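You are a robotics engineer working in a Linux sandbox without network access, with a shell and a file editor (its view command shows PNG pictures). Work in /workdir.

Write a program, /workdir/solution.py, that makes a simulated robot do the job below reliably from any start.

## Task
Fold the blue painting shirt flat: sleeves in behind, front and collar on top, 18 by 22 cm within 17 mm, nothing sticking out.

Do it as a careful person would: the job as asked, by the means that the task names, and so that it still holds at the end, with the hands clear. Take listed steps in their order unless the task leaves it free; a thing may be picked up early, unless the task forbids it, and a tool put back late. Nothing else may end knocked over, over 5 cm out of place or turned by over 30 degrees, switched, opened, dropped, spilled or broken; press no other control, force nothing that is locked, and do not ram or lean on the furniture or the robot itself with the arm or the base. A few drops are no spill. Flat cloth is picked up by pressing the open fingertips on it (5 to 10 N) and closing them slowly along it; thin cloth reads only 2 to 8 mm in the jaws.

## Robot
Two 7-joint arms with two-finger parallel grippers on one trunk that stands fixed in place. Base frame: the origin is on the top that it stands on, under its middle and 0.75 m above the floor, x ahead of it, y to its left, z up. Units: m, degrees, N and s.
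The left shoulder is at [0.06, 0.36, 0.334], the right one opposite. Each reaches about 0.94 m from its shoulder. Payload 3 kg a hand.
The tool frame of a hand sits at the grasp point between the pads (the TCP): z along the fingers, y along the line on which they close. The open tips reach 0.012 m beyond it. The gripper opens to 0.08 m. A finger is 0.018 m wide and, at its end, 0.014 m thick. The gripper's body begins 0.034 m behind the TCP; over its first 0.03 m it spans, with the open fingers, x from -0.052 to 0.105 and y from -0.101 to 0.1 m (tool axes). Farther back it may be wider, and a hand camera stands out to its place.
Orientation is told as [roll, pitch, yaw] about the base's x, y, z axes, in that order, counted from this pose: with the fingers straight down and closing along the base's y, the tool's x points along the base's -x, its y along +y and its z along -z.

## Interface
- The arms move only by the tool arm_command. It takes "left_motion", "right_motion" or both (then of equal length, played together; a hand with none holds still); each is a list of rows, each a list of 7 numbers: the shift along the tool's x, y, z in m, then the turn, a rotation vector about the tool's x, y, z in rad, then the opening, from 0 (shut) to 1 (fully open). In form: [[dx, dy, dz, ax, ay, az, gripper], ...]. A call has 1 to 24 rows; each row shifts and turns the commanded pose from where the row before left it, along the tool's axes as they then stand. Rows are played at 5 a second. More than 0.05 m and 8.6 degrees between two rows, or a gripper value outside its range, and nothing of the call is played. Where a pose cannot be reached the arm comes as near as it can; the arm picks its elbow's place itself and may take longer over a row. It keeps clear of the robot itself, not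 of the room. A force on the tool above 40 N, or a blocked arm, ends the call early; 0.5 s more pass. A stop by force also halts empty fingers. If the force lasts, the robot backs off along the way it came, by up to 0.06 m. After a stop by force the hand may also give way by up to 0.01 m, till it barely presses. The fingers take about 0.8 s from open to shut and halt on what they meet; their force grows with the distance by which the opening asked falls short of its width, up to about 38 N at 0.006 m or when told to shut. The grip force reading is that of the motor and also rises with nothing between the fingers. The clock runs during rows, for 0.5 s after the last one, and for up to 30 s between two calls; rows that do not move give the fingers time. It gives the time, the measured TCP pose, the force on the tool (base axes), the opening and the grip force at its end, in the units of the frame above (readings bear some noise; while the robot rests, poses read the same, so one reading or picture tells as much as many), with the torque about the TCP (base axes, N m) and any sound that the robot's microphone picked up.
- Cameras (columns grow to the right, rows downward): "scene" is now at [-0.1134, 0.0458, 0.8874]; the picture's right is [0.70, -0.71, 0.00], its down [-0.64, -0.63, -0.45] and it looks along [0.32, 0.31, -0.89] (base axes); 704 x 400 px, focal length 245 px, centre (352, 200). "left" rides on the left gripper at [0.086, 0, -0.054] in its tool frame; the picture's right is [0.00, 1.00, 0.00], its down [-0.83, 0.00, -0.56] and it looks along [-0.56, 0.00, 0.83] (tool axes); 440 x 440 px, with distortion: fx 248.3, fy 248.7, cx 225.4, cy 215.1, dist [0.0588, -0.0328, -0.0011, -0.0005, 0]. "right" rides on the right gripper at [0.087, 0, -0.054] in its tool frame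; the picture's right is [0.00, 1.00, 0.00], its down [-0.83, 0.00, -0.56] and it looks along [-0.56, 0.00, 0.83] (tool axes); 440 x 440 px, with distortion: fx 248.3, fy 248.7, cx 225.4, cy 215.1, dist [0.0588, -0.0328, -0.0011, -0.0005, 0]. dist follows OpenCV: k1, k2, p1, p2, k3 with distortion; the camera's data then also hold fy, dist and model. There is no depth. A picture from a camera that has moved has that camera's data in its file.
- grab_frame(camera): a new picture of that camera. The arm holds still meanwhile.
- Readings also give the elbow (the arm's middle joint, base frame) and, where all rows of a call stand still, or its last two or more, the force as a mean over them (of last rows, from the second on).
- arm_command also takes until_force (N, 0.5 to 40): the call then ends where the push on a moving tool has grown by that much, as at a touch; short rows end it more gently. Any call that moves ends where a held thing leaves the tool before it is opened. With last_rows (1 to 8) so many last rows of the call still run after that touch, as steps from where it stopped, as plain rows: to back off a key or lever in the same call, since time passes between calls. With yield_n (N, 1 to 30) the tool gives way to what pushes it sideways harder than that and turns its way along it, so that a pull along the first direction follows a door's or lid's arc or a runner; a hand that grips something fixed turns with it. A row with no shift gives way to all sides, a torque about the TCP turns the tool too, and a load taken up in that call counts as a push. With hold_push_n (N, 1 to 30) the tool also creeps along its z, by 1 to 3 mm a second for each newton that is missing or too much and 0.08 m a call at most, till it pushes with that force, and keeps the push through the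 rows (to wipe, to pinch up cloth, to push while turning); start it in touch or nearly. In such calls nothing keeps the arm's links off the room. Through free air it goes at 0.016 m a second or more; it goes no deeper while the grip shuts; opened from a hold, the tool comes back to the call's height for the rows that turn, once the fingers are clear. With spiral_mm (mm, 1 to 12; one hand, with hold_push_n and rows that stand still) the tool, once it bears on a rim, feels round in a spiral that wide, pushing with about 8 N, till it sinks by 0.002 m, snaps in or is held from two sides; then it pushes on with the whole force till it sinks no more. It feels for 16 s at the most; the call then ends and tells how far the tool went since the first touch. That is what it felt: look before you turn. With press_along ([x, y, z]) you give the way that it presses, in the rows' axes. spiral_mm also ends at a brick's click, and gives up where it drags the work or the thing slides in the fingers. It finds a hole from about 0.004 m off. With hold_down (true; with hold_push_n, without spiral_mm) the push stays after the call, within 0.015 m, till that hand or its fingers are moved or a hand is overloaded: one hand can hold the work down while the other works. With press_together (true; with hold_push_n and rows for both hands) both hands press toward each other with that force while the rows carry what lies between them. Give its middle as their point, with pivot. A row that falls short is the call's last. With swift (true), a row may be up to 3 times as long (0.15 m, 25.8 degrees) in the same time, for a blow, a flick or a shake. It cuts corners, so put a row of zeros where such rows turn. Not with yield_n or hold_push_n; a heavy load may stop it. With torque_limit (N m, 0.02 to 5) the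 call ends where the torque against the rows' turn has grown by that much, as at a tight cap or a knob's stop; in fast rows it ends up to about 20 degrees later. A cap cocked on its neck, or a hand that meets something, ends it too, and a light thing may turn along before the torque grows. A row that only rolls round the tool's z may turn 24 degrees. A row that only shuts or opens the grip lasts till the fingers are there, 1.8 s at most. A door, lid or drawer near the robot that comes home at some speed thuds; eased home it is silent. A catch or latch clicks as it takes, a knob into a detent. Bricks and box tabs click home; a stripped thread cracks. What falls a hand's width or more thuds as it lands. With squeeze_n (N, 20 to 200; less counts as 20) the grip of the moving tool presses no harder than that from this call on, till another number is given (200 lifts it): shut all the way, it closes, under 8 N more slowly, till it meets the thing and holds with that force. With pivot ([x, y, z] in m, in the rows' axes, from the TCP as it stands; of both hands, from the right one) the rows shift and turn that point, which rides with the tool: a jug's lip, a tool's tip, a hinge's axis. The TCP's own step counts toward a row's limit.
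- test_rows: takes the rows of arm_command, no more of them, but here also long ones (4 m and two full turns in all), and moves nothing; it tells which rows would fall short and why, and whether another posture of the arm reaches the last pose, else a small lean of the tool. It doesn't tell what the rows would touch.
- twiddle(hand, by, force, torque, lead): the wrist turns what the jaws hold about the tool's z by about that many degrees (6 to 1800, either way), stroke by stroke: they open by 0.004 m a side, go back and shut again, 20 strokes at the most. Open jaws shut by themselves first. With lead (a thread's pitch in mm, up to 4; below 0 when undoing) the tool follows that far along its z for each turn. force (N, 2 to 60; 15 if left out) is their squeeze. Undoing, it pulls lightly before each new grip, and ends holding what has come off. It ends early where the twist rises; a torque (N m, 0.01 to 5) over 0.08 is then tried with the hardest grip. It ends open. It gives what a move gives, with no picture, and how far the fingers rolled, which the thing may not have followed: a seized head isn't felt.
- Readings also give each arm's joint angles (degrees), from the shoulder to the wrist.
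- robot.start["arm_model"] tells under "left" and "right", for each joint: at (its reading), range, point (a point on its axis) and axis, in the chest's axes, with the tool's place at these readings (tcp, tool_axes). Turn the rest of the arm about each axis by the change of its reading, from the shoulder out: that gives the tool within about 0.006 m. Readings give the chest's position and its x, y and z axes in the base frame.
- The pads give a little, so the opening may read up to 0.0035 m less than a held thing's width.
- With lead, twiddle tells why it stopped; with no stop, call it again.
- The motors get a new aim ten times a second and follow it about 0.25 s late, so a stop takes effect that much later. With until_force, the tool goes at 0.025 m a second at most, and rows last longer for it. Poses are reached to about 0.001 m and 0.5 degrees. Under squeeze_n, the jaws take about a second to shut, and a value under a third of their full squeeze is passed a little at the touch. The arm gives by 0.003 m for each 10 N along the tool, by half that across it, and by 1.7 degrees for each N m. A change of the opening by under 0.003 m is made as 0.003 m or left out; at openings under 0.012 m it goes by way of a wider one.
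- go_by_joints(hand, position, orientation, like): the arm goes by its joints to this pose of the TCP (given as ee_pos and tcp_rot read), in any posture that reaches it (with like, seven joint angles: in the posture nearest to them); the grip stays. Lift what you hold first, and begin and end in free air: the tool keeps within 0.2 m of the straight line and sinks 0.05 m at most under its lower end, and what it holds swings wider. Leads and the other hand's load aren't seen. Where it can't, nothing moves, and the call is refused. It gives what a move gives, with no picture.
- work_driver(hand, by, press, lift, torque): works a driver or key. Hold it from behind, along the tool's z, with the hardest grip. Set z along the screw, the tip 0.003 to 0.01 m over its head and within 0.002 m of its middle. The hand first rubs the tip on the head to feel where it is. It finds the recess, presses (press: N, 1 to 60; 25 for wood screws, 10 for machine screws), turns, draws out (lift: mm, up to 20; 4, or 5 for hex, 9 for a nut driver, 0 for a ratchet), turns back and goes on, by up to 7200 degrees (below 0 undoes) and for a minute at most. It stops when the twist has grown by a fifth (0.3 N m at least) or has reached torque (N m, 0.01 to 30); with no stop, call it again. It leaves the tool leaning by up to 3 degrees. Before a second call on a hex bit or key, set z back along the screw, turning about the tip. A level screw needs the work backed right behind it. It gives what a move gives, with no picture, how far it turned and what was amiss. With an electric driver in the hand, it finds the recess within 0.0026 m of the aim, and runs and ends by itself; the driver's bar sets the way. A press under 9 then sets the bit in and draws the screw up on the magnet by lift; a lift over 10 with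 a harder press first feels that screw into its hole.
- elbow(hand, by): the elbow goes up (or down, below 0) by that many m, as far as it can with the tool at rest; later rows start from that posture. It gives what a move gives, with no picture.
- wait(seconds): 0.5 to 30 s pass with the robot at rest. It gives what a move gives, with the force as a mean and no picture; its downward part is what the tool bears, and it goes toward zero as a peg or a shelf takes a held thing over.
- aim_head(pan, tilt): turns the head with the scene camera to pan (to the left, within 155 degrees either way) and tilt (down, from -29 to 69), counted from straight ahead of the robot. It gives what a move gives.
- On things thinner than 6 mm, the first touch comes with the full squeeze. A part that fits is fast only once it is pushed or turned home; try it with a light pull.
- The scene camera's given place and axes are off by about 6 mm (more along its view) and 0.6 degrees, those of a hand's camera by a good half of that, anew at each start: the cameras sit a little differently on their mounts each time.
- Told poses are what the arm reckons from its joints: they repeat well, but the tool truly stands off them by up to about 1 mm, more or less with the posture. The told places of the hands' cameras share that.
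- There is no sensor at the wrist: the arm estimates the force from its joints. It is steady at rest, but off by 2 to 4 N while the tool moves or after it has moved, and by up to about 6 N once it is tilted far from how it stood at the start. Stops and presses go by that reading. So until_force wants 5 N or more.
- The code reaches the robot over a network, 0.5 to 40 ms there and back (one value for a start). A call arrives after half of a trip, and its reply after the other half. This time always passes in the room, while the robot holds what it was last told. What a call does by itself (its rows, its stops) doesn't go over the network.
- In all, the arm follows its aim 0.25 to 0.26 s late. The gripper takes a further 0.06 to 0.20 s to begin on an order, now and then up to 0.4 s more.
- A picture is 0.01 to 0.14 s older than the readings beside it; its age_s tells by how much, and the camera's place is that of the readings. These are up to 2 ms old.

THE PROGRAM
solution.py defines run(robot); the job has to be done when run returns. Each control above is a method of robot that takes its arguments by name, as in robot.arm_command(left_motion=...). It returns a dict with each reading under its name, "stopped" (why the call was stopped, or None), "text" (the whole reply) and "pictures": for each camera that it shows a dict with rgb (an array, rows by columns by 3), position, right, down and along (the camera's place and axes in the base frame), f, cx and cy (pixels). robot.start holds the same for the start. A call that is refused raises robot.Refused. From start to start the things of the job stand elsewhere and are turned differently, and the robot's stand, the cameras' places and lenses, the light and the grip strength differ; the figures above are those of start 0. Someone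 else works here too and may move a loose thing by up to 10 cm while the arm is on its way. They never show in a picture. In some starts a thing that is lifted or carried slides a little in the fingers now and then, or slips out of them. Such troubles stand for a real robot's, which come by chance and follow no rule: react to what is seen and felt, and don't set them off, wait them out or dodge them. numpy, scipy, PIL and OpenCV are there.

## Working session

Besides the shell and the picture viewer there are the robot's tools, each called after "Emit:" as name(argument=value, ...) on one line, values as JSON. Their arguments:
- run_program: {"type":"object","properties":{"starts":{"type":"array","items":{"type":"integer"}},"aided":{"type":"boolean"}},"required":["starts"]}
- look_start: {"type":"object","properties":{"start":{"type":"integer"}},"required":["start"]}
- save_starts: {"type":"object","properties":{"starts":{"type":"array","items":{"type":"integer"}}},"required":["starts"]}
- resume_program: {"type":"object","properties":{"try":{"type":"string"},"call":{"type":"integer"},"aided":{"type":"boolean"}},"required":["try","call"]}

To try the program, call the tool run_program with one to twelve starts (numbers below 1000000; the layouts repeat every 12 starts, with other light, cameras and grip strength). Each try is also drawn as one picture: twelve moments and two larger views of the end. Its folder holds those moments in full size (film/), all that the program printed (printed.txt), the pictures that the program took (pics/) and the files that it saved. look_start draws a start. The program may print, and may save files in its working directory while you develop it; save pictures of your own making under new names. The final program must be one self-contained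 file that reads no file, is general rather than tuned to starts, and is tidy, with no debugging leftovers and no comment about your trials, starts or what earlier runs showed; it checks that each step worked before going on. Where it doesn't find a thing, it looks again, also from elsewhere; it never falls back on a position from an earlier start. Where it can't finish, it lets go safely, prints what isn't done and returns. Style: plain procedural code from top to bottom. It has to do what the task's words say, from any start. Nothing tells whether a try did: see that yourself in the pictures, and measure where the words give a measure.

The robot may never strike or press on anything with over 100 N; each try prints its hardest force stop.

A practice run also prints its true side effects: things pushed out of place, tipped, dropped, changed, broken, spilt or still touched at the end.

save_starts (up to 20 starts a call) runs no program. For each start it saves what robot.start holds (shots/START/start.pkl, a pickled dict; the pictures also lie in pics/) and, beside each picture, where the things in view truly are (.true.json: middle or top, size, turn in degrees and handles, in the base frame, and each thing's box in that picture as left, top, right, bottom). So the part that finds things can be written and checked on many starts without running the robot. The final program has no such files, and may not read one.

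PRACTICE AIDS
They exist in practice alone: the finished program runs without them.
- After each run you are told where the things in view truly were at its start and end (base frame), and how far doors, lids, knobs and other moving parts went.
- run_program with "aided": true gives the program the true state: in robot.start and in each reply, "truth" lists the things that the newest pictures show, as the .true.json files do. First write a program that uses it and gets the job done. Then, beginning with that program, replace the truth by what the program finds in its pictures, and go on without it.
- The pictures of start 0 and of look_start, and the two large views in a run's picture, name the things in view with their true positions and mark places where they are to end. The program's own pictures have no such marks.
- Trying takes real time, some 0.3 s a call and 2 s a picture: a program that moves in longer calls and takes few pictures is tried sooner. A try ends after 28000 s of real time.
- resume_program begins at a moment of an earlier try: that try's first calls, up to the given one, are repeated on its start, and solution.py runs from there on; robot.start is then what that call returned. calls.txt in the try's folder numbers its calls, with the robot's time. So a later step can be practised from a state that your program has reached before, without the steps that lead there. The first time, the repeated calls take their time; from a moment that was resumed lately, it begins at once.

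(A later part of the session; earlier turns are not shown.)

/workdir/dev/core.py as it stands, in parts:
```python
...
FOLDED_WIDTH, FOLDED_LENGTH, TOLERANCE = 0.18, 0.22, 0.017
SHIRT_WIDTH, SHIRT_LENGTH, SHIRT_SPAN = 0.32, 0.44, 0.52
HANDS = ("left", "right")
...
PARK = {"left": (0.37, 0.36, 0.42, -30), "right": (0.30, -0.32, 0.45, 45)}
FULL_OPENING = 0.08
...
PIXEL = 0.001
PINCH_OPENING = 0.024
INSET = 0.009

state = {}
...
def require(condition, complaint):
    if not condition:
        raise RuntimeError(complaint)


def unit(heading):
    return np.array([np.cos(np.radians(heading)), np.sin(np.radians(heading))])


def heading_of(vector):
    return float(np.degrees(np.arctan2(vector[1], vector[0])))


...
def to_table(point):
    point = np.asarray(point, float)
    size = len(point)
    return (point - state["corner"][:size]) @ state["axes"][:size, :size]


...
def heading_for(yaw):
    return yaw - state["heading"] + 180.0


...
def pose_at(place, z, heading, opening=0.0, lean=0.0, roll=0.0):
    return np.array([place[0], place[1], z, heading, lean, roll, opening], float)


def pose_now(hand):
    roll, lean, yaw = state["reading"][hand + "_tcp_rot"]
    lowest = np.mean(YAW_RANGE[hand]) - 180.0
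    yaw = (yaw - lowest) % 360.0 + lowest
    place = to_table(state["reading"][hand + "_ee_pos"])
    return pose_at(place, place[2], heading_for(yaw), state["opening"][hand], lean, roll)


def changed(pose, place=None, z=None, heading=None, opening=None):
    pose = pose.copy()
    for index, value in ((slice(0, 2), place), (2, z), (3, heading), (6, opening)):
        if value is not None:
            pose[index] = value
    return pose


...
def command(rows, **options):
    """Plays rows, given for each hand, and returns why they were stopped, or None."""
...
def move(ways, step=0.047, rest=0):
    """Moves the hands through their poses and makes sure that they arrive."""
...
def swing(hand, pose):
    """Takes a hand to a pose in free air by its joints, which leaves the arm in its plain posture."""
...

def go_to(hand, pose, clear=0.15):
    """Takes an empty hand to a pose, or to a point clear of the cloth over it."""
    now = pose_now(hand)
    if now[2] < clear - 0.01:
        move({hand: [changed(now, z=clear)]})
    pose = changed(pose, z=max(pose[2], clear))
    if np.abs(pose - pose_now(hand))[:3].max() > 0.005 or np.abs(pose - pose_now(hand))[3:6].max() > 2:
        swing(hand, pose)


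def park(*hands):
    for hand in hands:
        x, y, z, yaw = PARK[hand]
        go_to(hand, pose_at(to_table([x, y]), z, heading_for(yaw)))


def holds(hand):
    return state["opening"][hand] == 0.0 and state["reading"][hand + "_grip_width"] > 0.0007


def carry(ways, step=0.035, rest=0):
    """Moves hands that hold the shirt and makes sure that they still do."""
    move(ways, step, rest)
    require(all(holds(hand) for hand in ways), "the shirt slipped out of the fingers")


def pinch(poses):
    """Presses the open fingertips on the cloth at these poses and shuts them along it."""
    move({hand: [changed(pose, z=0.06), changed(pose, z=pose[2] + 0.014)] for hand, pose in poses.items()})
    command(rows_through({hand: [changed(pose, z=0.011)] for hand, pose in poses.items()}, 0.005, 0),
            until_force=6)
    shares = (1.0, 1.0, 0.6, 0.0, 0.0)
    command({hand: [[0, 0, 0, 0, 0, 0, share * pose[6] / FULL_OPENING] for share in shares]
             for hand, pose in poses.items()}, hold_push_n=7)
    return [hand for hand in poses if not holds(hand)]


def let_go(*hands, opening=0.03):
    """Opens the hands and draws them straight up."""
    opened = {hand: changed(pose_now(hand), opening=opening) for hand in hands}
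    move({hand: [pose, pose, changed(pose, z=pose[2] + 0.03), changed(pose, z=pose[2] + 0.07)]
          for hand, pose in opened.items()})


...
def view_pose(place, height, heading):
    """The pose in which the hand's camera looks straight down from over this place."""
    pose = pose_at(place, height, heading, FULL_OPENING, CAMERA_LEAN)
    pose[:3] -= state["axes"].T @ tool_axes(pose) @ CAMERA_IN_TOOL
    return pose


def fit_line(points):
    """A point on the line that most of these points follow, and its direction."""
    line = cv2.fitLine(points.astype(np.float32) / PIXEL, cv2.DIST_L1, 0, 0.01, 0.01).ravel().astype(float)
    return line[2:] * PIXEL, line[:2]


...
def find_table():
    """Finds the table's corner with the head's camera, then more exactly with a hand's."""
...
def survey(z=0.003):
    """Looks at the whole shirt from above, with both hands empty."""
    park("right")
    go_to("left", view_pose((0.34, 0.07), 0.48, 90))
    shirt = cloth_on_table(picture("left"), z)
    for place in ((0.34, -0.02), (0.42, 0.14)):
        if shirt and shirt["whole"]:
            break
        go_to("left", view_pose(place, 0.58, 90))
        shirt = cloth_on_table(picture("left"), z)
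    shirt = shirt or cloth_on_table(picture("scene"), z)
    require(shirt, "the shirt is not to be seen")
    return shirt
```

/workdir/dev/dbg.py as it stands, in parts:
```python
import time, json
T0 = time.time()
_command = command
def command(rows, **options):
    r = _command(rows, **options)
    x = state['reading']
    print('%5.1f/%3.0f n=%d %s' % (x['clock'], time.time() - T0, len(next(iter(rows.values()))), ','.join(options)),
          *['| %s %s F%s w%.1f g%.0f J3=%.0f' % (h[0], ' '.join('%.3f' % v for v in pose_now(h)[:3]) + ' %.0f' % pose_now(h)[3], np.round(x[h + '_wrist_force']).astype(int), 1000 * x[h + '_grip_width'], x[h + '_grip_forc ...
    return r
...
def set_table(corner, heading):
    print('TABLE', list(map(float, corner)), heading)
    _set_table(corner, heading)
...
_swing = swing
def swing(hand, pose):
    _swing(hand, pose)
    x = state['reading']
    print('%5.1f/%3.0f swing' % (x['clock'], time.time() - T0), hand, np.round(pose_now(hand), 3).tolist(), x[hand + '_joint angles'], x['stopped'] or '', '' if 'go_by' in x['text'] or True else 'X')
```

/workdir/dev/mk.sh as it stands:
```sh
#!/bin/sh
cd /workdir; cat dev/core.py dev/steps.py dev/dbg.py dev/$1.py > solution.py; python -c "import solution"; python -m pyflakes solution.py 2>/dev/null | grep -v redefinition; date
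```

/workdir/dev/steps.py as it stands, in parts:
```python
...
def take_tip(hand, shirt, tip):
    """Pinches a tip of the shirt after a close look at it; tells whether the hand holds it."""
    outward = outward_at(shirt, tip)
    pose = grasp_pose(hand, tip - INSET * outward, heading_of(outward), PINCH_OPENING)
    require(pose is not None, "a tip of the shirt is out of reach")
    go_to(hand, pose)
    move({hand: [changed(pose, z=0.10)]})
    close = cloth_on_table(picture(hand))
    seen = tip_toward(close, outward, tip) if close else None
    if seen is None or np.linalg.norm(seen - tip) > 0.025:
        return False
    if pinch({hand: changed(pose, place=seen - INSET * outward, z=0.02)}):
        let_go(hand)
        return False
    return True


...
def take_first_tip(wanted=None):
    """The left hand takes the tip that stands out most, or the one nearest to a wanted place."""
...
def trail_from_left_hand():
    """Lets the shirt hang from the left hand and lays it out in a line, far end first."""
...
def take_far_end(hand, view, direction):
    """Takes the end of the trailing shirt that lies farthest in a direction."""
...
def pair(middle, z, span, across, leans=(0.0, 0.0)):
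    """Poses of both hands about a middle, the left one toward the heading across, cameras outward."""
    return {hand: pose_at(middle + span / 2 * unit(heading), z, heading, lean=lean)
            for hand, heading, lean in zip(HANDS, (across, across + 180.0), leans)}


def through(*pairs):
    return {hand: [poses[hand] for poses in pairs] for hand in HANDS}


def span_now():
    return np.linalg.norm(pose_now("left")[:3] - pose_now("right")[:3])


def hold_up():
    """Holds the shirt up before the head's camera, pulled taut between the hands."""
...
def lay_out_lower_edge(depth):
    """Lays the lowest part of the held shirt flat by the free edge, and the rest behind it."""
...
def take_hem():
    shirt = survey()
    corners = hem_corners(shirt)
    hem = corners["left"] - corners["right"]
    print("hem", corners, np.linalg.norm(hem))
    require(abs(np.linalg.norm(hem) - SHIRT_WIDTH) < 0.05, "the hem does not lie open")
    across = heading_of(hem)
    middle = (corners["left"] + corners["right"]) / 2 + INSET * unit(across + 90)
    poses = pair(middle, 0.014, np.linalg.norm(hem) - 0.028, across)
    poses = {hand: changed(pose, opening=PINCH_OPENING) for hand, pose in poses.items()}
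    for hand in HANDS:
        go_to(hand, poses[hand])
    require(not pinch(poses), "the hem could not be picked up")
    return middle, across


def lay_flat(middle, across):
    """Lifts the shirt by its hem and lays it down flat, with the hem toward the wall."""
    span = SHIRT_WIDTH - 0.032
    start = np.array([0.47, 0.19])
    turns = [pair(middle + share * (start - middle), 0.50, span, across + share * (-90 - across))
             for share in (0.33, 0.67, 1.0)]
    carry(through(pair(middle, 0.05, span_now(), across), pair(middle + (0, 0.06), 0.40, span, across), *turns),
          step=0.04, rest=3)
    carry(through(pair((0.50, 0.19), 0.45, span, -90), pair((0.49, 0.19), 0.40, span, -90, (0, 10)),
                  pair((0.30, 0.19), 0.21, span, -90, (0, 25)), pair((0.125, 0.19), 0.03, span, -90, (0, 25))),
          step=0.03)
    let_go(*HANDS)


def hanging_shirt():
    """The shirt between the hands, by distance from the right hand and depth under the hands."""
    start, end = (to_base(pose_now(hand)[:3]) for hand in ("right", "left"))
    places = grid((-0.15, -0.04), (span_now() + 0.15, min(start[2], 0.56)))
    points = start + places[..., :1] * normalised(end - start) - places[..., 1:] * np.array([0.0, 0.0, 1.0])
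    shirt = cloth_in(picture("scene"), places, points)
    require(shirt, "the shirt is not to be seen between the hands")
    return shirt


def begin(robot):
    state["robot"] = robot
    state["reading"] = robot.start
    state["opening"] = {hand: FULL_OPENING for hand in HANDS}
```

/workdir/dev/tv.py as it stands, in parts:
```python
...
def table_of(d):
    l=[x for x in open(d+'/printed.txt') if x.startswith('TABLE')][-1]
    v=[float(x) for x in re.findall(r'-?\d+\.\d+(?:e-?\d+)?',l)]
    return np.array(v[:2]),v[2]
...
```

View /workdir/pics/m0.png

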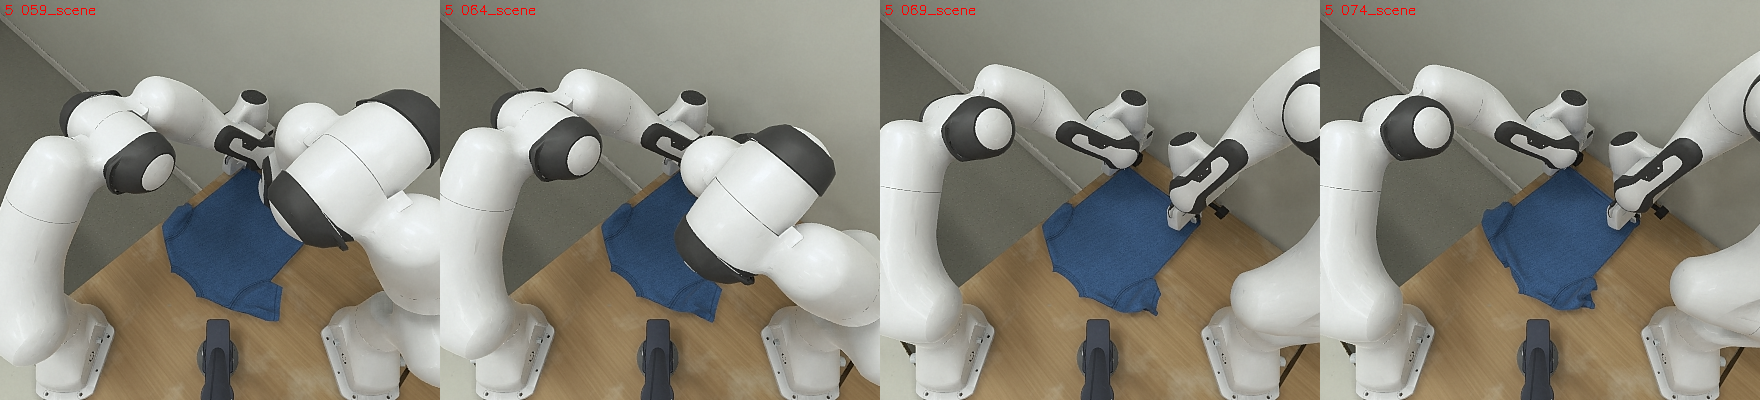

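```bash
cd /workdir; python - <<'EOF'
s=open('dev/core.py').read()
a=s.index('def go_to(hand'); b=s.index('def park(')
s=s[:a]+'''def in_free_air(pose):
    return changed(pose, place=(max(pose[0], 0.22), pose[1]), z=max(pose[2], 0.15))


def go_to(hand, pose):
    """Takes an empty hand to a pose, or to a point clear of the cloth over it."""
    now, over = pose_now(hand), changed(pose, z=max(pose[2], 0.15))
    if np.abs(over - now)[:3].max() < 0.005 and np.abs(over - now)[3:6].max() < 2:
        return
    if np.abs(in_free_air(now) - now).max() > 0.01:
        move({hand: [changed(now, z=max(now[2], 0.09)), in_free_air(now)]})
    swing(hand, in_free_air(over))
    if np.abs(in_free_air(over) - over).max() > 0.002:
        move({hand: [over]})


def raise_elbows():
    for hand in HANDS:
        if abs(state["reading"][hand + "_joint angles"][2]) > 15:
            state["reading"] = state["robot"].elbow(hand=hand, by=0.2)


'''+s[b:]
s=s.replace("    shares = (1.0, 1.0, 0.6, 0.0, 0.0)\n    command({hand: [[0, 0, 0, 0, 0, 0, share * pose[6] / FULL_OPENING] for share in shares]\n             for hand, pose in poses.items()}, hold_push_n=7)",
"    command({hand: [[0, 0, 0, 0, 0, 0, opening / FULL_OPENING]\n                    for opening in (pose[6], *np.linspace(pose[6], 0.0125, 5), 0.0, 0.0)]\n             for hand, pose in poses.items()}, hold_push_n=7)")
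s=s.replace("PINCH_OPENING = 0.024\nINSET = 0.009\n","TIP_OPENING, TIP_INSET = 0.024, 0.009\nEDGE_OPENING, EDGE_INSET = 0.032, 0.005\n")
open('dev/core.py','w').write(s)

s=open('dev/steps.py').read()
s=s.replace("tip - INSET * outward, heading_of(outward), PINCH_OPENING","tip - TIP_INSET * outward, heading_of(outward), TIP_OPENING").replace("seen - INSET * outward","seen - TIP_INSET * outward")
s=s.replace("+ INSET * unit(across + 90)","+ EDGE_INSET * unit(across + 90)").replace("opening=PINCH_OPENING","opening=EDGE_OPENING")
a=s.index('def lay_flat'); b=s.index('def hanging_shirt')
s=s[:a]+'''def lay_flat(middle, across):
    """Lifts the shirt by its hem and swings it out flat, with the hem toward the wall."""
    span, v = SHIRT_WIDTH - 0.032, 0.19
    start = np.array([0.36, v])
    turns = [pair(middle + share * (start - middle), 0.47, span, across + share * (-90 - across), (0, 15 * share))
             for share in (0.33, 0.67, 1.0)]
    carry(through(pair(middle, 0.05, span_now(), across), pair(middle + (0, 0.06), 0.40, span, across), *turns),
          step=0.04)
    raise_elbows()
    way = [(0.36, 0.47, 15), (0.5, 0.46, 15), (0.5, 0.425, 15), (0.48, 0.39, 15), (0.3, 0.21, 25), (0.115, 0.032, 25)]
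    carry(through(*(pair((u, v), z, span, -90, (0, lean)) for u, z, lean in way)), step=0.048)
    let_go(*HANDS)


'''+s[b:]
s+='''

# ---------------------------------------------------------------- folding

def lying_lengthwise(shirt):
    """The shirt in its own frame: s runs from the hem to the collar, t from its far side to its near one."""
    outline = shirt["outline"]
    hem = np.percentile(outline[:, 0], 5)
    band = outline[(outline[:, 0] > hem + 0.04) & (outline[:, 0] < hem + 0.22)]
    sides = [band[sign * (band[:, 1] - band[:, 1].mean()) > 0] for sign in (-1, 1)]
    require(min(len(side) for side in sides) > 100, "the shirt does not lie lengthwise")
    (far, along), (near, along_near) = (fit_line(side) for side in sides)
    along, along_near = along * np.sign(along[0]), along_near * np.sign(along_near[0])
    axes = np.array([along, unit(heading_of(along) + 90)])
    local = (outline - far) @ axes.T
    width = (near - far) @ axes[1]
    hem = np.median(local[(local[:, 0] < 0) & (np.abs(local[:, 1] - width / 2) < 0.4 * width), 0])
    origin = far + hem * along
    return {"origin": origin, "axes": axes, "heading": heading_of(along), "width": width,
            "taper": heading_of(along_near) - heading_of(along), "length": local[:, 0].max() - hem,
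            "outline": (outline - origin) @ axes.T, "inside": (shirt["inside"] - origin) @ axes.T,
            "area": shirt["area"], "print": shirt["print"]}


def place_on(shirt, s, t):
    return shirt["origin"] + np.array([s, t]) @ shirt["axes"]


def edge_at(shirt, axis, value, sign):
    """How far the shirt reaches, one way or the other, where its s (axis 0) or t (axis 1) has this value."""
    inside = shirt["inside"]
    reach = inside[np.abs(inside[:, axis] - value) < 0.004, 1 - axis]
    require(len(reach), "the shirt does not lie as it should")
    return sign * (sign * reach).max()


def take_pair(poses):
    for hand in HANDS:
        go_to(hand, poses[hand])
    require(not pinch(poses), "an edge of the shirt could not be picked up")


def arc_over(starts, ends, height, low):
    """Carries both hands over from their starts to their ends, on arcs this high for each unit of their length."""
    ways = {}
    for hand in HANDS:
        pose, stretch = pose_now(hand), ends[hand] - starts[hand]
        ways[hand] = [changed(pose, place=starts[hand] + (1 - np.cos(angle)) / 2 * stretch,
                              z=0.02 + (low - 0.02) * angle / np.pi + height * np.linalg.norm(stretch) * np.sin(angle))
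                      for angle in np.linspace(0, np.pi, 9)[1:]]
    carry(ways, step=0.03)


def side_pinches(shirt, sign, middle, limit):
    """Where to pinch a side, as s and t: the right hand by the hem, the left one high on the sleeve."""
    inside = shirt["inside"]
    upper = inside[inside[:, 0] > 0.33]
    t = middle + sign * min((sign * (upper[:, 1] - middle)).max() - 0.012, limit)
    return {"left": np.array([edge_at(shirt, 1, t - sign * 0.012, 1) - 0.022, t]),
            "right": np.array([0.018, edge_at(shirt, 0, 0.025, sign) - sign * EDGE_INSET])}


def fold_far_side(shirt):
    """Draws the shirt by its far side to where the rest can be reached, and folds that side over."""
    middle = shirt["width"] / 2
    spots = side_pinches(shirt, -1, middle, min(0.2, place_on(shirt, 0.35, middle)[1] - 0.024))
    print("spots", spots)
    take_pair({hand: pose_at(place_on(shirt, *spots[hand]), 0.016, shirt["heading"], EDGE_OPENING) for hand in HANDS})
    crease = middle - FOLDED_WIDTH / 2
    held = {hand: spots[hand] + (0, EDGE_OPENING / 2) for hand in HANDS}
    origin = np.array([0.10, 0.115 - middle])
    starts = {hand: origin + held[hand] for hand in HANDS}
    ends = {hand: origin + (held[hand][0], 2 * crease - held[hand][1]) for hand in HANDS}
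    carry({hand: [changed(pose_now(hand), z=0.024), pose_at(starts[hand], 0.024, 0)] for hand in HANDS}, step=0.015)
    arc_over(starts, ends, 0.4, 0.028)
    let_go(*HANDS)


def fold_near_side(shirt):
    spots = side_pinches(shirt, 1, FOLDED_WIDTH / 2, 0.19)
    print("spots", spots)
    headings = {"left": shirt["heading"] - 160, "right": shirt["heading"]}
    take_pair({hand: pose_at(place_on(shirt, *spots[hand]), 0.016, headings[hand], EDGE_OPENING) for hand in HANDS})
    held = {hand: spots[hand] - (0, EDGE_OPENING / 2) for hand in HANDS}
    starts = {hand: place_on(shirt, *held[hand]) for hand in HANDS}
    ends = {hand: place_on(shirt, held[hand][0], 2 * FOLDED_WIDTH - held[hand][1]) for hand in HANDS}
    arc_over(starts, ends, 0.4, 0.03)
    let_go(*HANDS)


def fold_in_half(shirt):
    """Takes the shoulders over to the hem."""
    sides = {"left": edge_at(shirt, 0, 0.38, -1) + 0.02, "right": edge_at(shirt, 0, 0.38, 1) - 0.02}
    spots = {hand: np.array([edge_at(shirt, 1, t, 1) - 0.016, t]) for hand, t in sides.items()}
    print("spots", spots)
    take_pair({hand: pose_at(place_on(shirt, *spots[hand]), 0.018, shirt["heading"] + turn, 0.04)
               for hand, turn in zip(HANDS, (-90, 90))})
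    held = {hand: spots[hand] - (0.02, 0) for hand in HANDS}
    starts = {hand: place_on(shirt, *held[hand]) for hand in HANDS}
    ends = {hand: place_on(shirt, shirt["length"] - held[hand][0], held[hand][1]) for hand in HANDS}
    arc_over(starts, ends, 0.42, 0.032)
    let_go(*HANDS)


def folded_size(shirt):
    (_, _), size, _ = cv2.minAreaRect((shirt["outline"] / PIXEL).astype(np.float32))
    return np.sort(size) * PIXEL
'''
open('dev/steps.py','w').write(s)

s=open('dev/dbg.py').read()
s=s.replace("""    _swing(hand, pose)
    x = state['reading']
""","""    before = state['reading'][hand + '_joint angles']
    try:
        _swing(hand, pose)
    except RuntimeError:
        print('SWING FAILED', hand, pose, before, state['reading']['text'])
        raise
    x = state['reading']
""")
s+='''
_raise_elbows = raise_elbows
def raise_elbows():
    _raise_elbows()
    print('%5.1f elbows' % state['reading']['clock'], [state['reading'][h + '_joint angles'] for h in HANDS])
_lying = lying_lengthwise
def lying_lengthwise(shirt):
    r = _lying(shirt)
    print('LYING', {k: np.round(v, 4).tolist() for k, v in r.items() if k not in ('outline', 'inside', 'axes')})
    return r
'''
open('dev/dbg.py','w').write(s)
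EOF
cat > dev/e1.py <<'EOF'
def run(robot):
    begin(robot)
    find_table()
    take_first_tip()
    trail_from_left_hand()
    take_far_end("right", view_pose((0.22, 0.14), 0.30, 90), unit(170))
    hold_up()
    s = hanging_shirt()
    print('span', span_now(), s['area'], s['print'], s['outline'].max(0))
    if span_now() < 0.43: return
    lay_out_lower_edge(s['outline'].max(0)[1])
    let_go(*HANDS)
    lay_flat(*take_hem())
    fold_far_side(lying_lengthwise(survey()))
    fold_near_side(lying_lengthwise(survey()))
    fold_in_half(lying_lengthwise(survey()))
    s = survey(0.012)
    print('FINAL', folded_size(s), s['area'], s['print'])
EOF
dev/mk.sh e1
```

```text
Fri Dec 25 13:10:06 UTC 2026
```

Emit:
run_program(starts=[0,1,2,3,4,5,6,7], aided=true)

```text
start 0: the program crashed; ended at 3 s after 2 calls; force stops 0; side effects: none; picture: runs/018_start0/film.png
truly, at the start (base frame, m): blue painting shirt middle [0.295, 0.14, 0.022], its own corners (two of the hem, then the upper outer ends) [[0.301, 0.196, 0.003], [0.298, 0.134, 0.002], [0.225, 0.143, 0.001], [0.416, 0.12, 0.002]], the middle of its top edge [0.302, 0.083, 0.002], 22% lying open
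truly, at the end (base frame, m): blue painting shirt middle [0.295, 0.14, 0.022], its own corners (two of the hem, then the upper outer ends) [[0.301, 0.196, 0.003], [0.298, 0.134, 0.002], [0.225, 0.143, 0.001], [0.416, 0.12, 0.002]], the middle of its top edge [0.302, 0.083, 0.002], 22% lying open
TABLE [0.0, 0.0] 180.0
  2.2/  1 n=16  | l -0.241 -0.352 0.306 0 F[ 0  0 -1] w80.1 g0 J3=29 
  3.0/  1 n=10  | l -0.241 -0.352 0.306 0 F[ 0  0 -1] w80.1 g0 J3=29 
Traceback (most recent call last):
  File "solution.py", line 696, in run
    find_table()
    ~~~~~~~~~~^^
  File "solution.py", line 349, in find_table
    park("left", "right")
    ~~~~^^^^^^^^^^^^^^^^^
  File "solution.py", line 190, in park
    go_to(hand, pose_at(to_table([x, y]), z, heading_for(yaw)))
    ~~~~~^^^^^^^^^^^^^^^^^^^^^^^^^^^^^^^^^^^^^^^^^^^^^^^^^^^^^^
  File "solution.py", line 175, in go_to
    move({hand: [changed(now, z=max(now[2], 0.09)), in_free_air(now)]})
    ~~~~^^^^^^^^^^^^^^^^^^^^^^^^^^^^^^^^^^^^^^^^^^^^^^^^^^^^^^^^^^^^^^^
  File "solution.py", line 144, in move
    require(shortfall(ends) < 0.02, "a hand fell short of its aim")
    ~~~~~~~^^^^^^^^^^^^^^^^^^^^^^^^^^^^^^^^^^^^^^^^^^^^^^^^^^^^^^^^
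  File "solution.py", line 35, in require
    raise RuntimeError(complaint)
RuntimeError: a hand fell short of its aim

start 1: the program crashed; ended at 3 s after 2 calls; force stops 0; side effects: none; picture: runs/018_start1/film.png
truly, at the start (base frame, m): blue painting shirt middle [0.315, 0.122, 0.022], its own corners (two of the hem, then the upper outer ends) [[0.333, 0.174, 0.003], [0.317, 0.115, 0.002], [0.248, 0.14, 0.001], [0.429, 0.075, 0.002]], the middle of its top edge [0.31, 0.064, 0.002], 22% lying open
truly, at the end (base frame, m): blue painting shirt middle [0.315, 0.122, 0.022], its own corners (two of the hem, then the upper outer ends) [[0.333, 0.174, 0.003], [0.317, 0.115, 0.002], [0.248, 0.14, 0.001], [0.429, 0.075, 0.002]], the middle of its top edge [0.31, 0.064, 0.002], 22% lying open
TABLE [0.0, 0.0] 180.0
  2.1/  1 n=15  | l -0.158 -0.385 0.361 0 F[ 0  0 -1] w80.1 g0 J3=0 
  2.8/  2 n=9  | l -0.157 -0.386 0.361 0 F[ 1  0 -1] w80.1 g0 J3=1 
Traceback (most recent call last):
  File "solution.py", line 696, in run
    find_table()
    ~~~~~~~~~~^^
  File "solution.py", line 349, in find_table
    park("left", "right")
    ~~~~^^^^^^^^^^^^^^^^^
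  File "solution.py", line 190, in park
    go_to(hand, pose_at(to_table([x, y]), z, heading_for(yaw)))
    ~~~~~^^^^^^^^^^^^^^^^^^^^^^^^^^^^^^^^^^^^^^^^^^^^^^^^^^^^^^
  File "solution.py", line 175, in go_to
    move({hand: [changed(now, z=max(now[2], 0.09)), in_free_air(now)]})
    ~~~~^^^^^^^^^^^^^^^^^^^^^^^^^^^^^^^^^^^^^^^^^^^^^^^^^^^^^^^^^^^^^^^
  File "solution.py", line 144, in move
    require(shortfall(ends) < 0.02, "a hand fell short of its aim")
    ~~~~~~~^^^^^^^^^^^^^^^^^^^^^^^^^^^^^^^^^^^^^^^^^^^^^^^^^^^^^^^^
  File "solution.py", line 35, in require
    raise RuntimeError(complaint)
RuntimeError: a hand fell short of its aim

start 2: the program crashed; ended at 3 s after 2 calls; force stops 0; side effects: none; picture: runs/018_start2/film.png
truly, at the start (base frame, m): blue painting shirt middle [0.251, 0.139, 0.022], its own corners (two of the hem, then the upper outer ends) [[0.286, 0.182, 0.003], [0.249, 0.132, 0.002], [0.195, 0.181, 0.001], [0.339, 0.054, 0.002]], the middle of its top edge [0.224, 0.088, 0.002], 22% lying open
truly, at the end (base frame, m): blue painting shirt middle [0.251, 0.139, 0.022], its own corners (two of the hem, then the upper outer ends) [[0.286, 0.182, 0.003], [0.249, 0.132, 0.002], [0.195, 0.181, 0.001], [0.339, 0.054, 0.002]], the middle of its top edge [0.224, 0.088, 0.002], 22% lying open
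TABLE [0.0, 0.0] 180.0
  1.9/  1 n=14  | l -0.290 -0.416 0.260 0 F[0 1 3] w80.1 g0 J3=40 
  2.6/  1 n=11  | l -0.290 -0.416 0.260 0 F[0 1 3] w80.1 g0 J3=40 
Traceback (most recent call last):
  File "solution.py", line 696, in run
    find_table()
    ~~~~~~~~~~^^
  File "solution.py", line 349, in find_table
    park("left", "right")
    ~~~~^^^^^^^^^^^^^^^^^
  File "solution.py", line 190, in park
    go_to(hand, pose_at(to_table([x, y]), z, heading_for(yaw)))
    ~~~~~^^^^^^^^^^^^^^^^^^^^^^^^^^^^^^^^^^^^^^^^^^^^^^^^^^^^^^
  File "solution.py", line 175, in go_to
    move({hand: [changed(now, z=max(now[2], 0.09)), in_free_air(now)]})
    ~~~~^^^^^^^^^^^^^^^^^^^^^^^^^^^^^^^^^^^^^^^^^^^^^^^^^^^^^^^^^^^^^^^
  File "solution.py", line 144, in move
    require(shortfall(ends) < 0.02, "a hand fell short of its aim")
    ~~~~~~~^^^^^^^^^^^^^^^^^^^^^^^^^^^^^^^^^^^^^^^^^^^^^^^^^^^^^^^^
  File "solution.py", line 35, in require
    raise RuntimeError(complaint)
RuntimeError: a hand fell short of its aim

start 3: the program crashed; ended at 3 s after 2 calls; force stops 0; side effects: none; picture: runs/018_start3/film.png
truly, at the start (base frame, m): blue painting shirt middle [0.298, 0.084, 0.022], its own corners (two of the hem, then the upper outer ends) [[0.317, 0.136, 0.003], [0.3, 0.077, 0.002], [0.231, 0.103, 0.001], [0.411, 0.035, 0.002]], the middle of its top edge [0.292, 0.026, 0.002], 22% lying open
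truly, at the end (base frame, m): blue painting shirt middle [0.298, 0.084, 0.022], its own corners (two of the hem, then the upper outer ends) [[0.317, 0.136, 0.003], [0.3, 0.077, 0.002], [0.231, 0.103, 0.001], [0.411, 0.035, 0.002]], the middle of its top edge [0.292, 0.026, 0.002], 22% lying open
TABLE [0.0, 0.0] 180.0
  2.3/  1 n=16  | l -0.154 -0.466 0.330 0 F[2 0 1] w80.0 g0 J3=-15 
  3.0/  2 n=8  | l -0.154 -0.466 0.330 0 F[2 0 1] w80.0 g0 J3=-15 
Traceback (most recent call last):
  File "solution.py", line 696, in run
    find_table()
    ~~~~~~~~~~^^
  File "solution.py", line 349, in find_table
    park("left", "right")
    ~~~~^^^^^^^^^^^^^^^^^
  File "solution.py", line 190, in park
    go_to(hand, pose_at(to_table([x, y]), z, heading_for(yaw)))
    ~~~~~^^^^^^^^^^^^^^^^^^^^^^^^^^^^^^^^^^^^^^^^^^^^^^^^^^^^^^
  File "solution.py", line 175, in go_to
    move({hand: [changed(now, z=max(now[2], 0.09)), in_free_air(now)]})
    ~~~~^^^^^^^^^^^^^^^^^^^^^^^^^^^^^^^^^^^^^^^^^^^^^^^^^^^^^^^^^^^^^^^
  File "solution.py", line 144, in move
    require(shortfall(ends) < 0.02, "a hand fell short of its aim")
    ~~~~~~~^^^^^^^^^^^^^^^^^^^^^^^^^^^^^^^^^^^^^^^^^^^^^^^^^^^^^^^^
  File "solution.py", line 35, in require
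    raise RuntimeError(complaint)
RuntimeError: a hand fell short of its aim

start 4: the program crashed; ended at 4 s after 2 calls; force stops 0; side effects: none; picture: runs/018_start4/film.png
truly, at the start (base frame, m): blue painting shirt middle [0.165, 0.003, 0.022], its own corners (two of the hem, then the upper outer ends) [[0.175, 0.058, 0.003], [0.167, -0.004, 0.002], [0.095, 0.013, 0.001], [0.284, -0.028, 0.002]], the middle of its top edge [0.166, -0.055, 0.002], 22% lying open
truly, at the end (base frame, m): blue painting shirt middle [0.165, 0.003, 0.022], its own corners (two of the hem, then the upper outer ends) [[0.175, 0.058, 0.003], [0.167, -0.004, 0.002], [0.095, 0.013, 0.001], [0.284, -0.028, 0.002]], the middle of its top edge [0.166, -0.055, 0.002], 22% lying open
TABLE [0.0, 0.0] 180.0
  2.8/  1 n=17  | l -0.283 -0.358 0.262 0 F[ 3  0 -1] w80.0 g0 J3=47 
  3.5/  2 n=11  | l -0.283 -0.359 0.262 0 F[ 3  0 -1] w80.0 g0 J3=47 
Traceback (most recent call last):
  File "solution.py", line 696, in run
    find_table()
    ~~~~~~~~~~^^
  File "solution.py", line 349, in find_table
    park("left", "right")
    ~~~~^^^^^^^^^^^^^^^^^
  File "solution.py", line 190, in park
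    go_to(hand, pose_at(to_table([x, y]), z, heading_for(yaw)))
    ~~~~~^^^^^^^^^^^^^^^^^^^^^^^^^^^^^^^^^^^^^^^^^^^^^^^^^^^^^^
  File "solution.py", line 175, in go_to
    move({hand: [changed(now, z=max(now[2], 0.09)), in_free_air(now)]})
    ~~~~^^^^^^^^^^^^^^^^^^^^^^^^^^^^^^^^^^^^^^^^^^^^^^^^^^^^^^^^^^^^^^^
  File "solution.py", line 144, in move
    require(shortfall(ends) < 0.02, "a hand fell short of its aim")
    ~~~~~~~^^^^^^^^^^^^^^^^^^^^^^^^^^^^^^^^^^^^^^^^^^^^^^^^^^^^^^^^
  File "solution.py", line 35, in require
    raise RuntimeError(complaint)
RuntimeError: a hand fell short of its aim

start 5: the program crashed; ended at 3 s after 2 calls; force stops 0; side effects: none; picture: runs/018_start5/film.png
truly, at the start (base frame, m): blue painting shirt middle [0.22, 0.077, 0.022], its own corners (two of the hem, then the upper outer ends) [[0.237, 0.13, 0.003], [0.221, 0.07, 0.002], [0.152, 0.095, 0.001], [0.334, 0.032, 0.002]], the middle of its top edge [0.215, 0.02, 0.002], 22% lying open
truly, at the end (base frame, m): blue painting shirt middle [0.22, 0.077, 0.022], its own corners (two of the hem, then the upper outer ends) [[0.237, 0.13, 0.003], [0.221, 0.07, 0.002], [0.152, 0.095, 0.001], [0.334, 0.032, 0.002]], the middle of its top edge [0.215, 0.02, 0.002], 22% lying open
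TABLE [0.0, 0.0] 180.0
  2.4/  1 n=16  | l -0.233 -0.388 0.315 0 F[2 1 1] w80.1 g0 J3=-22 
  3.1/  2 n=10  | l -0.233 -0.388 0.315 0 F[2 1 1] w80.1 g0 J3=-22 
Traceback (most recent call last):
  File "solution.py", line 696, in run
    find_table()
    ~~~~~~~~~~^^
  File "solution.py", line 349, in find_table
    park("left", "right")
    ~~~~^^^^^^^^^^^^^^^^^
  File "solution.py", line 190, in park
    go_to(hand, pose_at(to_table([x, y]), z, heading_for(yaw)))
    ~~~~~^^^^^^^^^^^^^^^^^^^^^^^^^^^^^^^^^^^^^^^^^^^^^^^^^^^^^^
  File "solution.py", line 175, in go_to
    move({hand: [changed(now, z=max(now[2], 0.09)), in_free_air(now)]})
    ~~~~^^^^^^^^^^^^^^^^^^^^^^^^^^^^^^^^^^^^^^^^^^^^^^^^^^^^^^^^^^^^^^^
  File "solution.py", line 144, in move
    require(shortfall(ends) < 0.02, "a hand fell short of its aim")
    ~~~~~~~^^^^^^^^^^^^^^^^^^^^^^^^^^^^^^^^^^^^^^^^^^^^^^^^^^^^^^^^
  File "solution.py", line 35, in require
    raise RuntimeError(complaint)
RuntimeError: a hand fell short of its aim

start 6: the program crashed; ended at 3 s after 2 calls; force stops 0; side effects: none; picture: runs/018_start6/film.png
truly, at the start (base frame, m): blue painting shirt middle [0.241, 0.11, 0.022], its own corners (two of the hem, then the upper outer ends) [[0.254, 0.164, 0.003], [0.243, 0.103, 0.002], [0.172, 0.122, 0.001], [0.359, 0.074, 0.002]], the middle of its top edge [0.241, 0.052, 0.002], 22% lying open
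truly, at the end (base frame, m): blue painting shirt middle [0.241, 0.11, 0.022], its own corners (two of the hem, then the upper outer ends) [[0.254, 0.164, 0.003], [0.243, 0.103, 0.002], [0.172, 0.122, 0.001], [0.359, 0.074, 0.002]], the middle of its top edge [0.241, 0.052, 0.002], 22% lying open
TABLE [0.0, 0.0] 180.0
  2.6/  2 n=16  | l -0.233 -0.465 0.291 -0 F[-2 -1 -2] w80.1 g0 J3=-34 
  3.3/  2 n=10  | l -0.233 -0.465 0.291 -0 F[-2 -1 -3] w80.1 g0 J3=-33 
Traceback (most recent call last):
  File "solution.py", line 696, in run
    find_table()
    ~~~~~~~~~~^^
  File "solution.py", line 349, in find_table
    park("left", "right")
    ~~~~^^^^^^^^^^^^^^^^^
  File "solution.py", line 190, in park
    go_to(hand, pose_at(to_table([x, y]), z, heading_for(yaw)))
    ~~~~~^^^^^^^^^^^^^^^^^^^^^^^^^^^^^^^^^^^^^^^^^^^^^^^^^^^^^^
  File "solution.py", line 175, in go_to
    move({hand: [changed(now, z=max(now[2], 0.09)), in_free_air(now)]})
    ~~~~^^^^^^^^^^^^^^^^^^^^^^^^^^^^^^^^^^^^^^^^^^^^^^^^^^^^^^^^^^^^^^^
  File "solution.py", line 144, in move
    require(shortfall(ends) < 0.02, "a hand fell short of its aim")
    ~~~~~~~^^^^^^^^^^^^^^^^^^^^^^^^^^^^^^^^^^^^^^^^^^^^^^^^^^^^^^^^
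  File "solution.py", line 35, in require
    raise RuntimeError(complaint)
RuntimeError: a hand fell short of its aim

start 7: the program crashed; ended at 4 s after 2 calls; force stops 0; side effects: none; picture: runs/018_start7/film.png
truly, at the start (base frame, m): blue painting shirt middle [0.217, 0.022, 0.022], its own corners (two of the hem, then the upper outer ends) [[0.254, 0.064, 0.003], [0.216, 0.015, 0.002], [0.162, 0.066, 0.001], [0.303, -0.066, 0.002]], the middle of its top edge [0.189, -0.028, 0.002], 22% lying open
truly, at the end (base frame, m): blue painting shirt middle [0.217, 0.022, 0.022], its own corners (two of the hem, then the upper outer ends) [[0.254, 0.064, 0.003], [0.216, 0.015, 0.002], [0.162, 0.066, 0.001], [0.303, -0.066, 0.002]], the middle of its top edge [0.189, -0.028, 0.002], 22% lying open
TABLE [0.0, 0.0] 180.0
  2.9/  1 n=18  | l -0.252 -0.361 0.294 0 F[ 0 -1  1] w80.0 g0 J3=36 
  3.6/  2 n=11  | l -0.252 -0.361 0.294 0 F[ 0 -1  1] w80.0 g0 J3=36 
Traceback (most recent call last):
  File "solution.py", line 696, in run
    find_table()
    ~~~~~~~~~~^^
  File "solution.py", line 349, in find_table
    park("left", "right")
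    ~~~~^^^^^^^^^^^^^^^^^
  File "solution.py", line 190, in park
    go_to(hand, pose_at(to_table([x, y]), z, heading_for(yaw)))
    ~~~~~^^^^^^^^^^^^^^^^^^^^^^^^^^^^^^^^^^^^^^^^^^^^^^^^^^^^^^
  File "solution.py", line 175, in go_to
    move({hand: [changed(now, z=max(now[2], 0.09)), in_free_air(now)]})
    ~~~~^^^^^^^^^^^^^^^^^^^^^^^^^^^^^^^^^^^^^^^^^^^^^^^^^^^^^^^^^^^^^^^
  File "solution.py", line 144, in move
    require(shortfall(ends) < 0.02, "a hand fell short of its aim")
    ~~~~~~~^^^^^^^^^^^^^^^^^^^^^^^^^^^^^^^^^^^^^^^^^^^^^^^^^^^^^^^^
  File "solution.py", line 35, in require
    raise RuntimeError(complaint)
RuntimeError: a hand fell short of its aim
```

```bash
cd /workdir; python dev/tv.py 018 left -4: 8 0.0028
```

```text
Traceback (most recent call last):
  File "/workdir/dev/tv.py", line 28, in <module>
    sheet(ims,cols,'/workdir/pics/m1.png'); print(len(ims))
    ~~~~~^^^^^^^^^^^^^^^^^^^^^^^^^^^^^^^^^
  File "/workdir/dev/vis.py", line 27, in sheet
    h=max(i.shape[0] for i in ims); w=max(i.shape[1] for i in ims)
ValueError: max() iterable argument is empty
```

View /workdir/pics/m1.png

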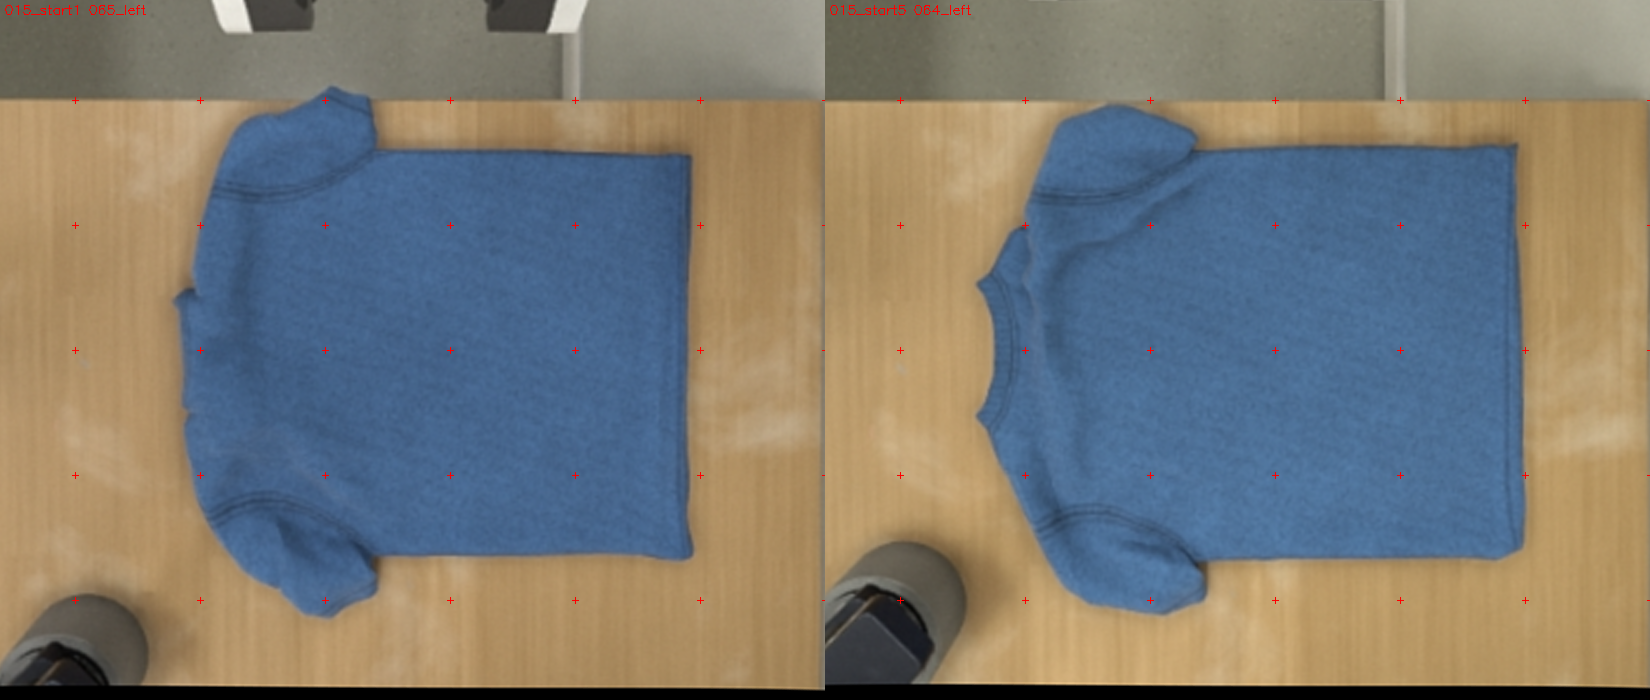

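```bash
cd /workdir; python - <<'EOF'
s=open('dev/core.py').read()
a=s.index('def park(*hands)'); b=s.index('def holds(')
s=s[:a]+'''def park_pose(hand):
    x, y, z, yaw = PARK[hand]
    return pose_at(to_table([x, y]), z, heading_for(yaw), FULL_OPENING)


'''+s[b:]
s=s.replace('''    park("left", "right")
''','''    move({hand: [park_pose(hand)] for hand in HANDS})
''').replace('''    park("right")
''','''    go_to("right", park_pose("right"))
''')
open('dev/core.py','w').write(s)
s=open('dev/dbg.py').read()
s=s.replace("T0 = time.time()\n","""T0 = time.time()
_print = print
_log = open('log.txt', 'w')
def print(*a):
    _print(*a, file=_log, flush=True)
    if str(a[0]).startswith(('TABLE [0.6', 'FINAL', 'FAIL', 'Not done', 'Starting')): _print(*a)
""")
s=s.replace("print('TABLE', list(map(float, corner)), heading)","print('TABLE', list(map(float, corner)), heading)")
open('dev/dbg.py','w').write(s)
EOF
sed -i "s#/printed.txt#/log.txt#" dev/tv.py
cat > dev/tail.py <<'EOF'

_run = run
def run(robot):
    try:
        _run(robot)
    except Exception as e:
        import traceback
        print(traceback.format_exc())
        print('FAIL', repr(e), [f.name for f in traceback.extract_tb(e.__traceback__)][2:])
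EOF
sed -i 's#dev/$1.py#dev/$1.py dev/tail.py#' dev/mk.sh; dev/mk.sh e1
```

```text
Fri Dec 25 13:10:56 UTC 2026
```

Emit:
run_program(starts=[0,1,2,3,4,5,6,7], aided=true)

```text
start 0: the program ran to its end; ended at 206 s after 92 calls; force stops 0; side effects: none; picture: runs/019_start0/film.png
truly, at the start (base frame, m): blue painting shirt middle [0.295, 0.14, 0.022], its own corners (two of the hem, then the upper outer ends) [[0.301, 0.196, 0.003], [0.298, 0.134, 0.002], [0.225, 0.143, 0.001], [0.416, 0.12, 0.002]], the middle of its top edge [0.302, 0.083, 0.002], 22% lying open
truly, at the end (base frame, m): blue painting shirt middle [0.423, 0.038, 0.008], its own corners (two of the hem, then the upper outer ends) [[0.602, -0.096, 0.016], [0.553, -0.131, 0.013], [0.32, 0.081, 0.011], [0.405, 0.196, 0.006]], the middle of its top edge [0.277, 0.171, 0.002], 51% lying open
FAIL RuntimeError('a hand fell short of its aim') ['fold_in_half', 'take_pair', 'go_to', 'swing', 'swing', 'move', 'require']

start 1: the program ran to its end; ended at 213 s after 90 calls; force stops 0; side effects: none; picture: runs/019_start1/film.png
truly, at the start (base frame, m): blue painting shirt middle [0.315, 0.122, 0.022], its own corners (two of the hem, then the upper outer ends) [[0.333, 0.174, 0.003], [0.317, 0.115, 0.002], [0.248, 0.14, 0.001], [0.429, 0.075, 0.002]], the middle of its top edge [0.31, 0.064, 0.002], 22% lying open
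truly, at the end (base frame, m): blue painting shirt middle [0.419, 0.034, 0.007], its own corners (two of the hem, then the upper outer ends) [[0.591, -0.106, 0.016], [0.543, -0.142, 0.015], [0.289, 0.089, 0.016], [0.379, 0.175, 0.024]], the middle of its top edge [0.271, 0.167, 0.002], 50% lying open
FAIL RuntimeError('a hand fell short of its aim') ['fold_in_half', 'take_pair', 'go_to', 'swing', 'swing', 'move', 'require']

start 2: the program ran to its end; ended at 195 s after 92 calls; force stops 0; side effects: none; picture: runs/019_start2/film.png
truly, at the start (base frame, m): blue painting shirt middle [0.251, 0.139, 0.022], its own corners (two of the hem, then the upper outer ends) [[0.286, 0.182, 0.003], [0.249, 0.132, 0.002], [0.195, 0.181, 0.001], [0.339, 0.054, 0.002]], the middle of its top edge [0.224, 0.088, 0.002], 22% lying open
truly, at the end (base frame, m): blue painting shirt middle [0.416, 0.031, 0.008], its own corners (two of the hem, then the upper outer ends) [[0.596, -0.108, 0.013], [0.553, -0.138, 0.013], [0.337, 0.08, 0.011], [0.369, 0.119, 0.017]], the middle of its top edge [0.271, 0.167, 0.002], 49% lying open
FAIL RuntimeError('a hand fell short of its aim') ['fold_in_half', 'take_pair', 'go_to', 'swing', 'swing', 'move', 'require']

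start 3: the program ran to its end; ended at 212 s after 92 calls; force stops 0; side effects: none; picture: runs/019_start3/film.png
truly, at the start (base frame, m): blue painting shirt middle [0.298, 0.084, 0.022], its own corners (two of the hem, then the upper outer ends) [[0.317, 0.136, 0.003], [0.3, 0.077, 0.002], [0.231, 0.103, 0.001], [0.411, 0.035, 0.002]], the middle of its top edge [0.292, 0.026, 0.002], 22% lying open
truly, at the end (base frame, m): blue painting shirt middle [0.366, -0.023, 0.007], its own corners (two of the hem, then the upper outer ends) [[0.553, -0.147, 0.011], [0.504, -0.191, 0.012], [0.176, -0.113, 0.005], [0.33, 0.107, 0.009]], the middle of its top edge [0.237, 0.132, 0.002], 64% lying open
FAIL RuntimeError('a hand fell short of its aim') ['fold_in_half', 'take_pair', 'pinch', 'move', 'require']

start 4: the program ran to its end; ended at 198 s after 92 calls; force stops 0; side effects: none; picture: runs/019_start4/film.png
truly, at the start (base frame, m): blue painting shirt middle [0.165, 0.003, 0.022], its own corners (two of the hem, then the upper outer ends) [[0.175, 0.058, 0.003], [0.167, -0.004, 0.002], [0.095, 0.013, 0.001], [0.284, -0.028, 0.002]], the middle of its top edge [0.166, -0.055, 0.002], 22% lying open
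truly, at the end (base frame, m): blue painting shirt middle [0.354, -0.028, 0.008], its own corners (two of the hem, then the upper outer ends) [[0.527, -0.162, 0.015], [0.497, -0.199, 0.019], [0.213, 0.015, 0.02], [0.306, 0.108, 0.019]], the middle of its top edge [0.2, 0.097, 0.003], 49% lying open
FAIL RuntimeError('a hand fell short of its aim') ['fold_in_half', 'take_pair', 'go_to', 'swing', 'swing', 'move', 'require']

start 5: the program ran to its end; ended at 199 s after 91 calls; force stops 0; side effects: none; picture: runs/019_start5/film.png
truly, at the start (base frame, m): blue painting shirt middle [0.22, 0.077, 0.022], its own corners (two of the hem, then the upper outer ends) [[0.237, 0.13, 0.003], [0.221, 0.07, 0.002], [0.152, 0.095, 0.001], [0.334, 0.032, 0.002]], the middle of its top edge [0.215, 0.02, 0.002], 22% lying open
truly, at the end (base frame, m): blue painting shirt middle [0.389, 0.004, 0.008], its own corners (two of the hem, then the upper outer ends) [[0.568, -0.128, 0.013], [0.539, -0.17, 0.011], [0.259, 0.044, 0.023], [0.359, 0.147, 0.023]], the middle of its top edge [0.236, 0.13, 0.002], 50% lying open
FAIL RuntimeError('a hand fell short of its aim') ['fold_in_half', 'take_pair', 'go_to', 'swing', 'swing', 'move', 'require']

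start 6: the program ran to its end; ended at 214 s after 93 calls; force stops 0; side effects: none; picture: runs/019_start6/film.png
truly, at the start (base frame, m): blue painting shirt middle [0.241, 0.11, 0.022], its own corners (two of the hem, then the upper outer ends) [[0.254, 0.164, 0.003], [0.243, 0.103, 0.002], [0.172, 0.122, 0.001], [0.359, 0.074, 0.002]], the middle of its top edge [0.241, 0.052, 0.002], 22% lying open
truly, at the end (base frame, m): blue painting shirt middle [0.418, 0.035, 0.008], its own corners (two of the hem, then the upper outer ends) [[0.6, -0.099, 0.012], [0.552, -0.134, 0.01], [0.294, 0.098, 0.025], [0.387, 0.162, 0.011]], the middle of its top edge [0.277, 0.174, 0.002], 52% lying open
FAIL RuntimeError('a hand fell short of its aim') ['fold_in_half', 'take_pair', 'go_to', 'swing', 'swing', 'move', 'require']

start 7: the program ran to its end; ended at 202 s after 93 calls; force stops 0; side effects: none; picture: runs/019_start7/film.png
truly, at the start (base frame, m): blue painting shirt middle [0.217, 0.022, 0.022], its own corners (two of the hem, then the upper outer ends) [[0.254, 0.064, 0.003], [0.216, 0.015, 0.002], [0.162, 0.066, 0.001], [0.303, -0.066, 0.002]], the middle of its top edge [0.189, -0.028, 0.002], 22% lying open
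truly, at the end (base frame, m): blue painting shirt middle [0.363, -0.03, 0.008], its own corners (two of the hem, then the upper outer ends) [[0.535, -0.171, 0.017], [0.512, -0.211, 0.014], [0.229, 0.007, 0.022], [0.338, 0.126, 0.012]], the middle of its top edge [0.203, 0.091, 0.002], 49% lying open
FAIL RuntimeError('a hand fell short of its aim') ['fold_in_half', 'take_pair', 'go_to', 'swing', 'swing', 'move', 'require']
```

```bash
cd /workdir; ls runs/019_start0; python dev/tv.py 019 left -4: 8 0.0028
```

```text
calls.txt
film
film.png
log.txt
pics
printed.txt
solution.py
32
```

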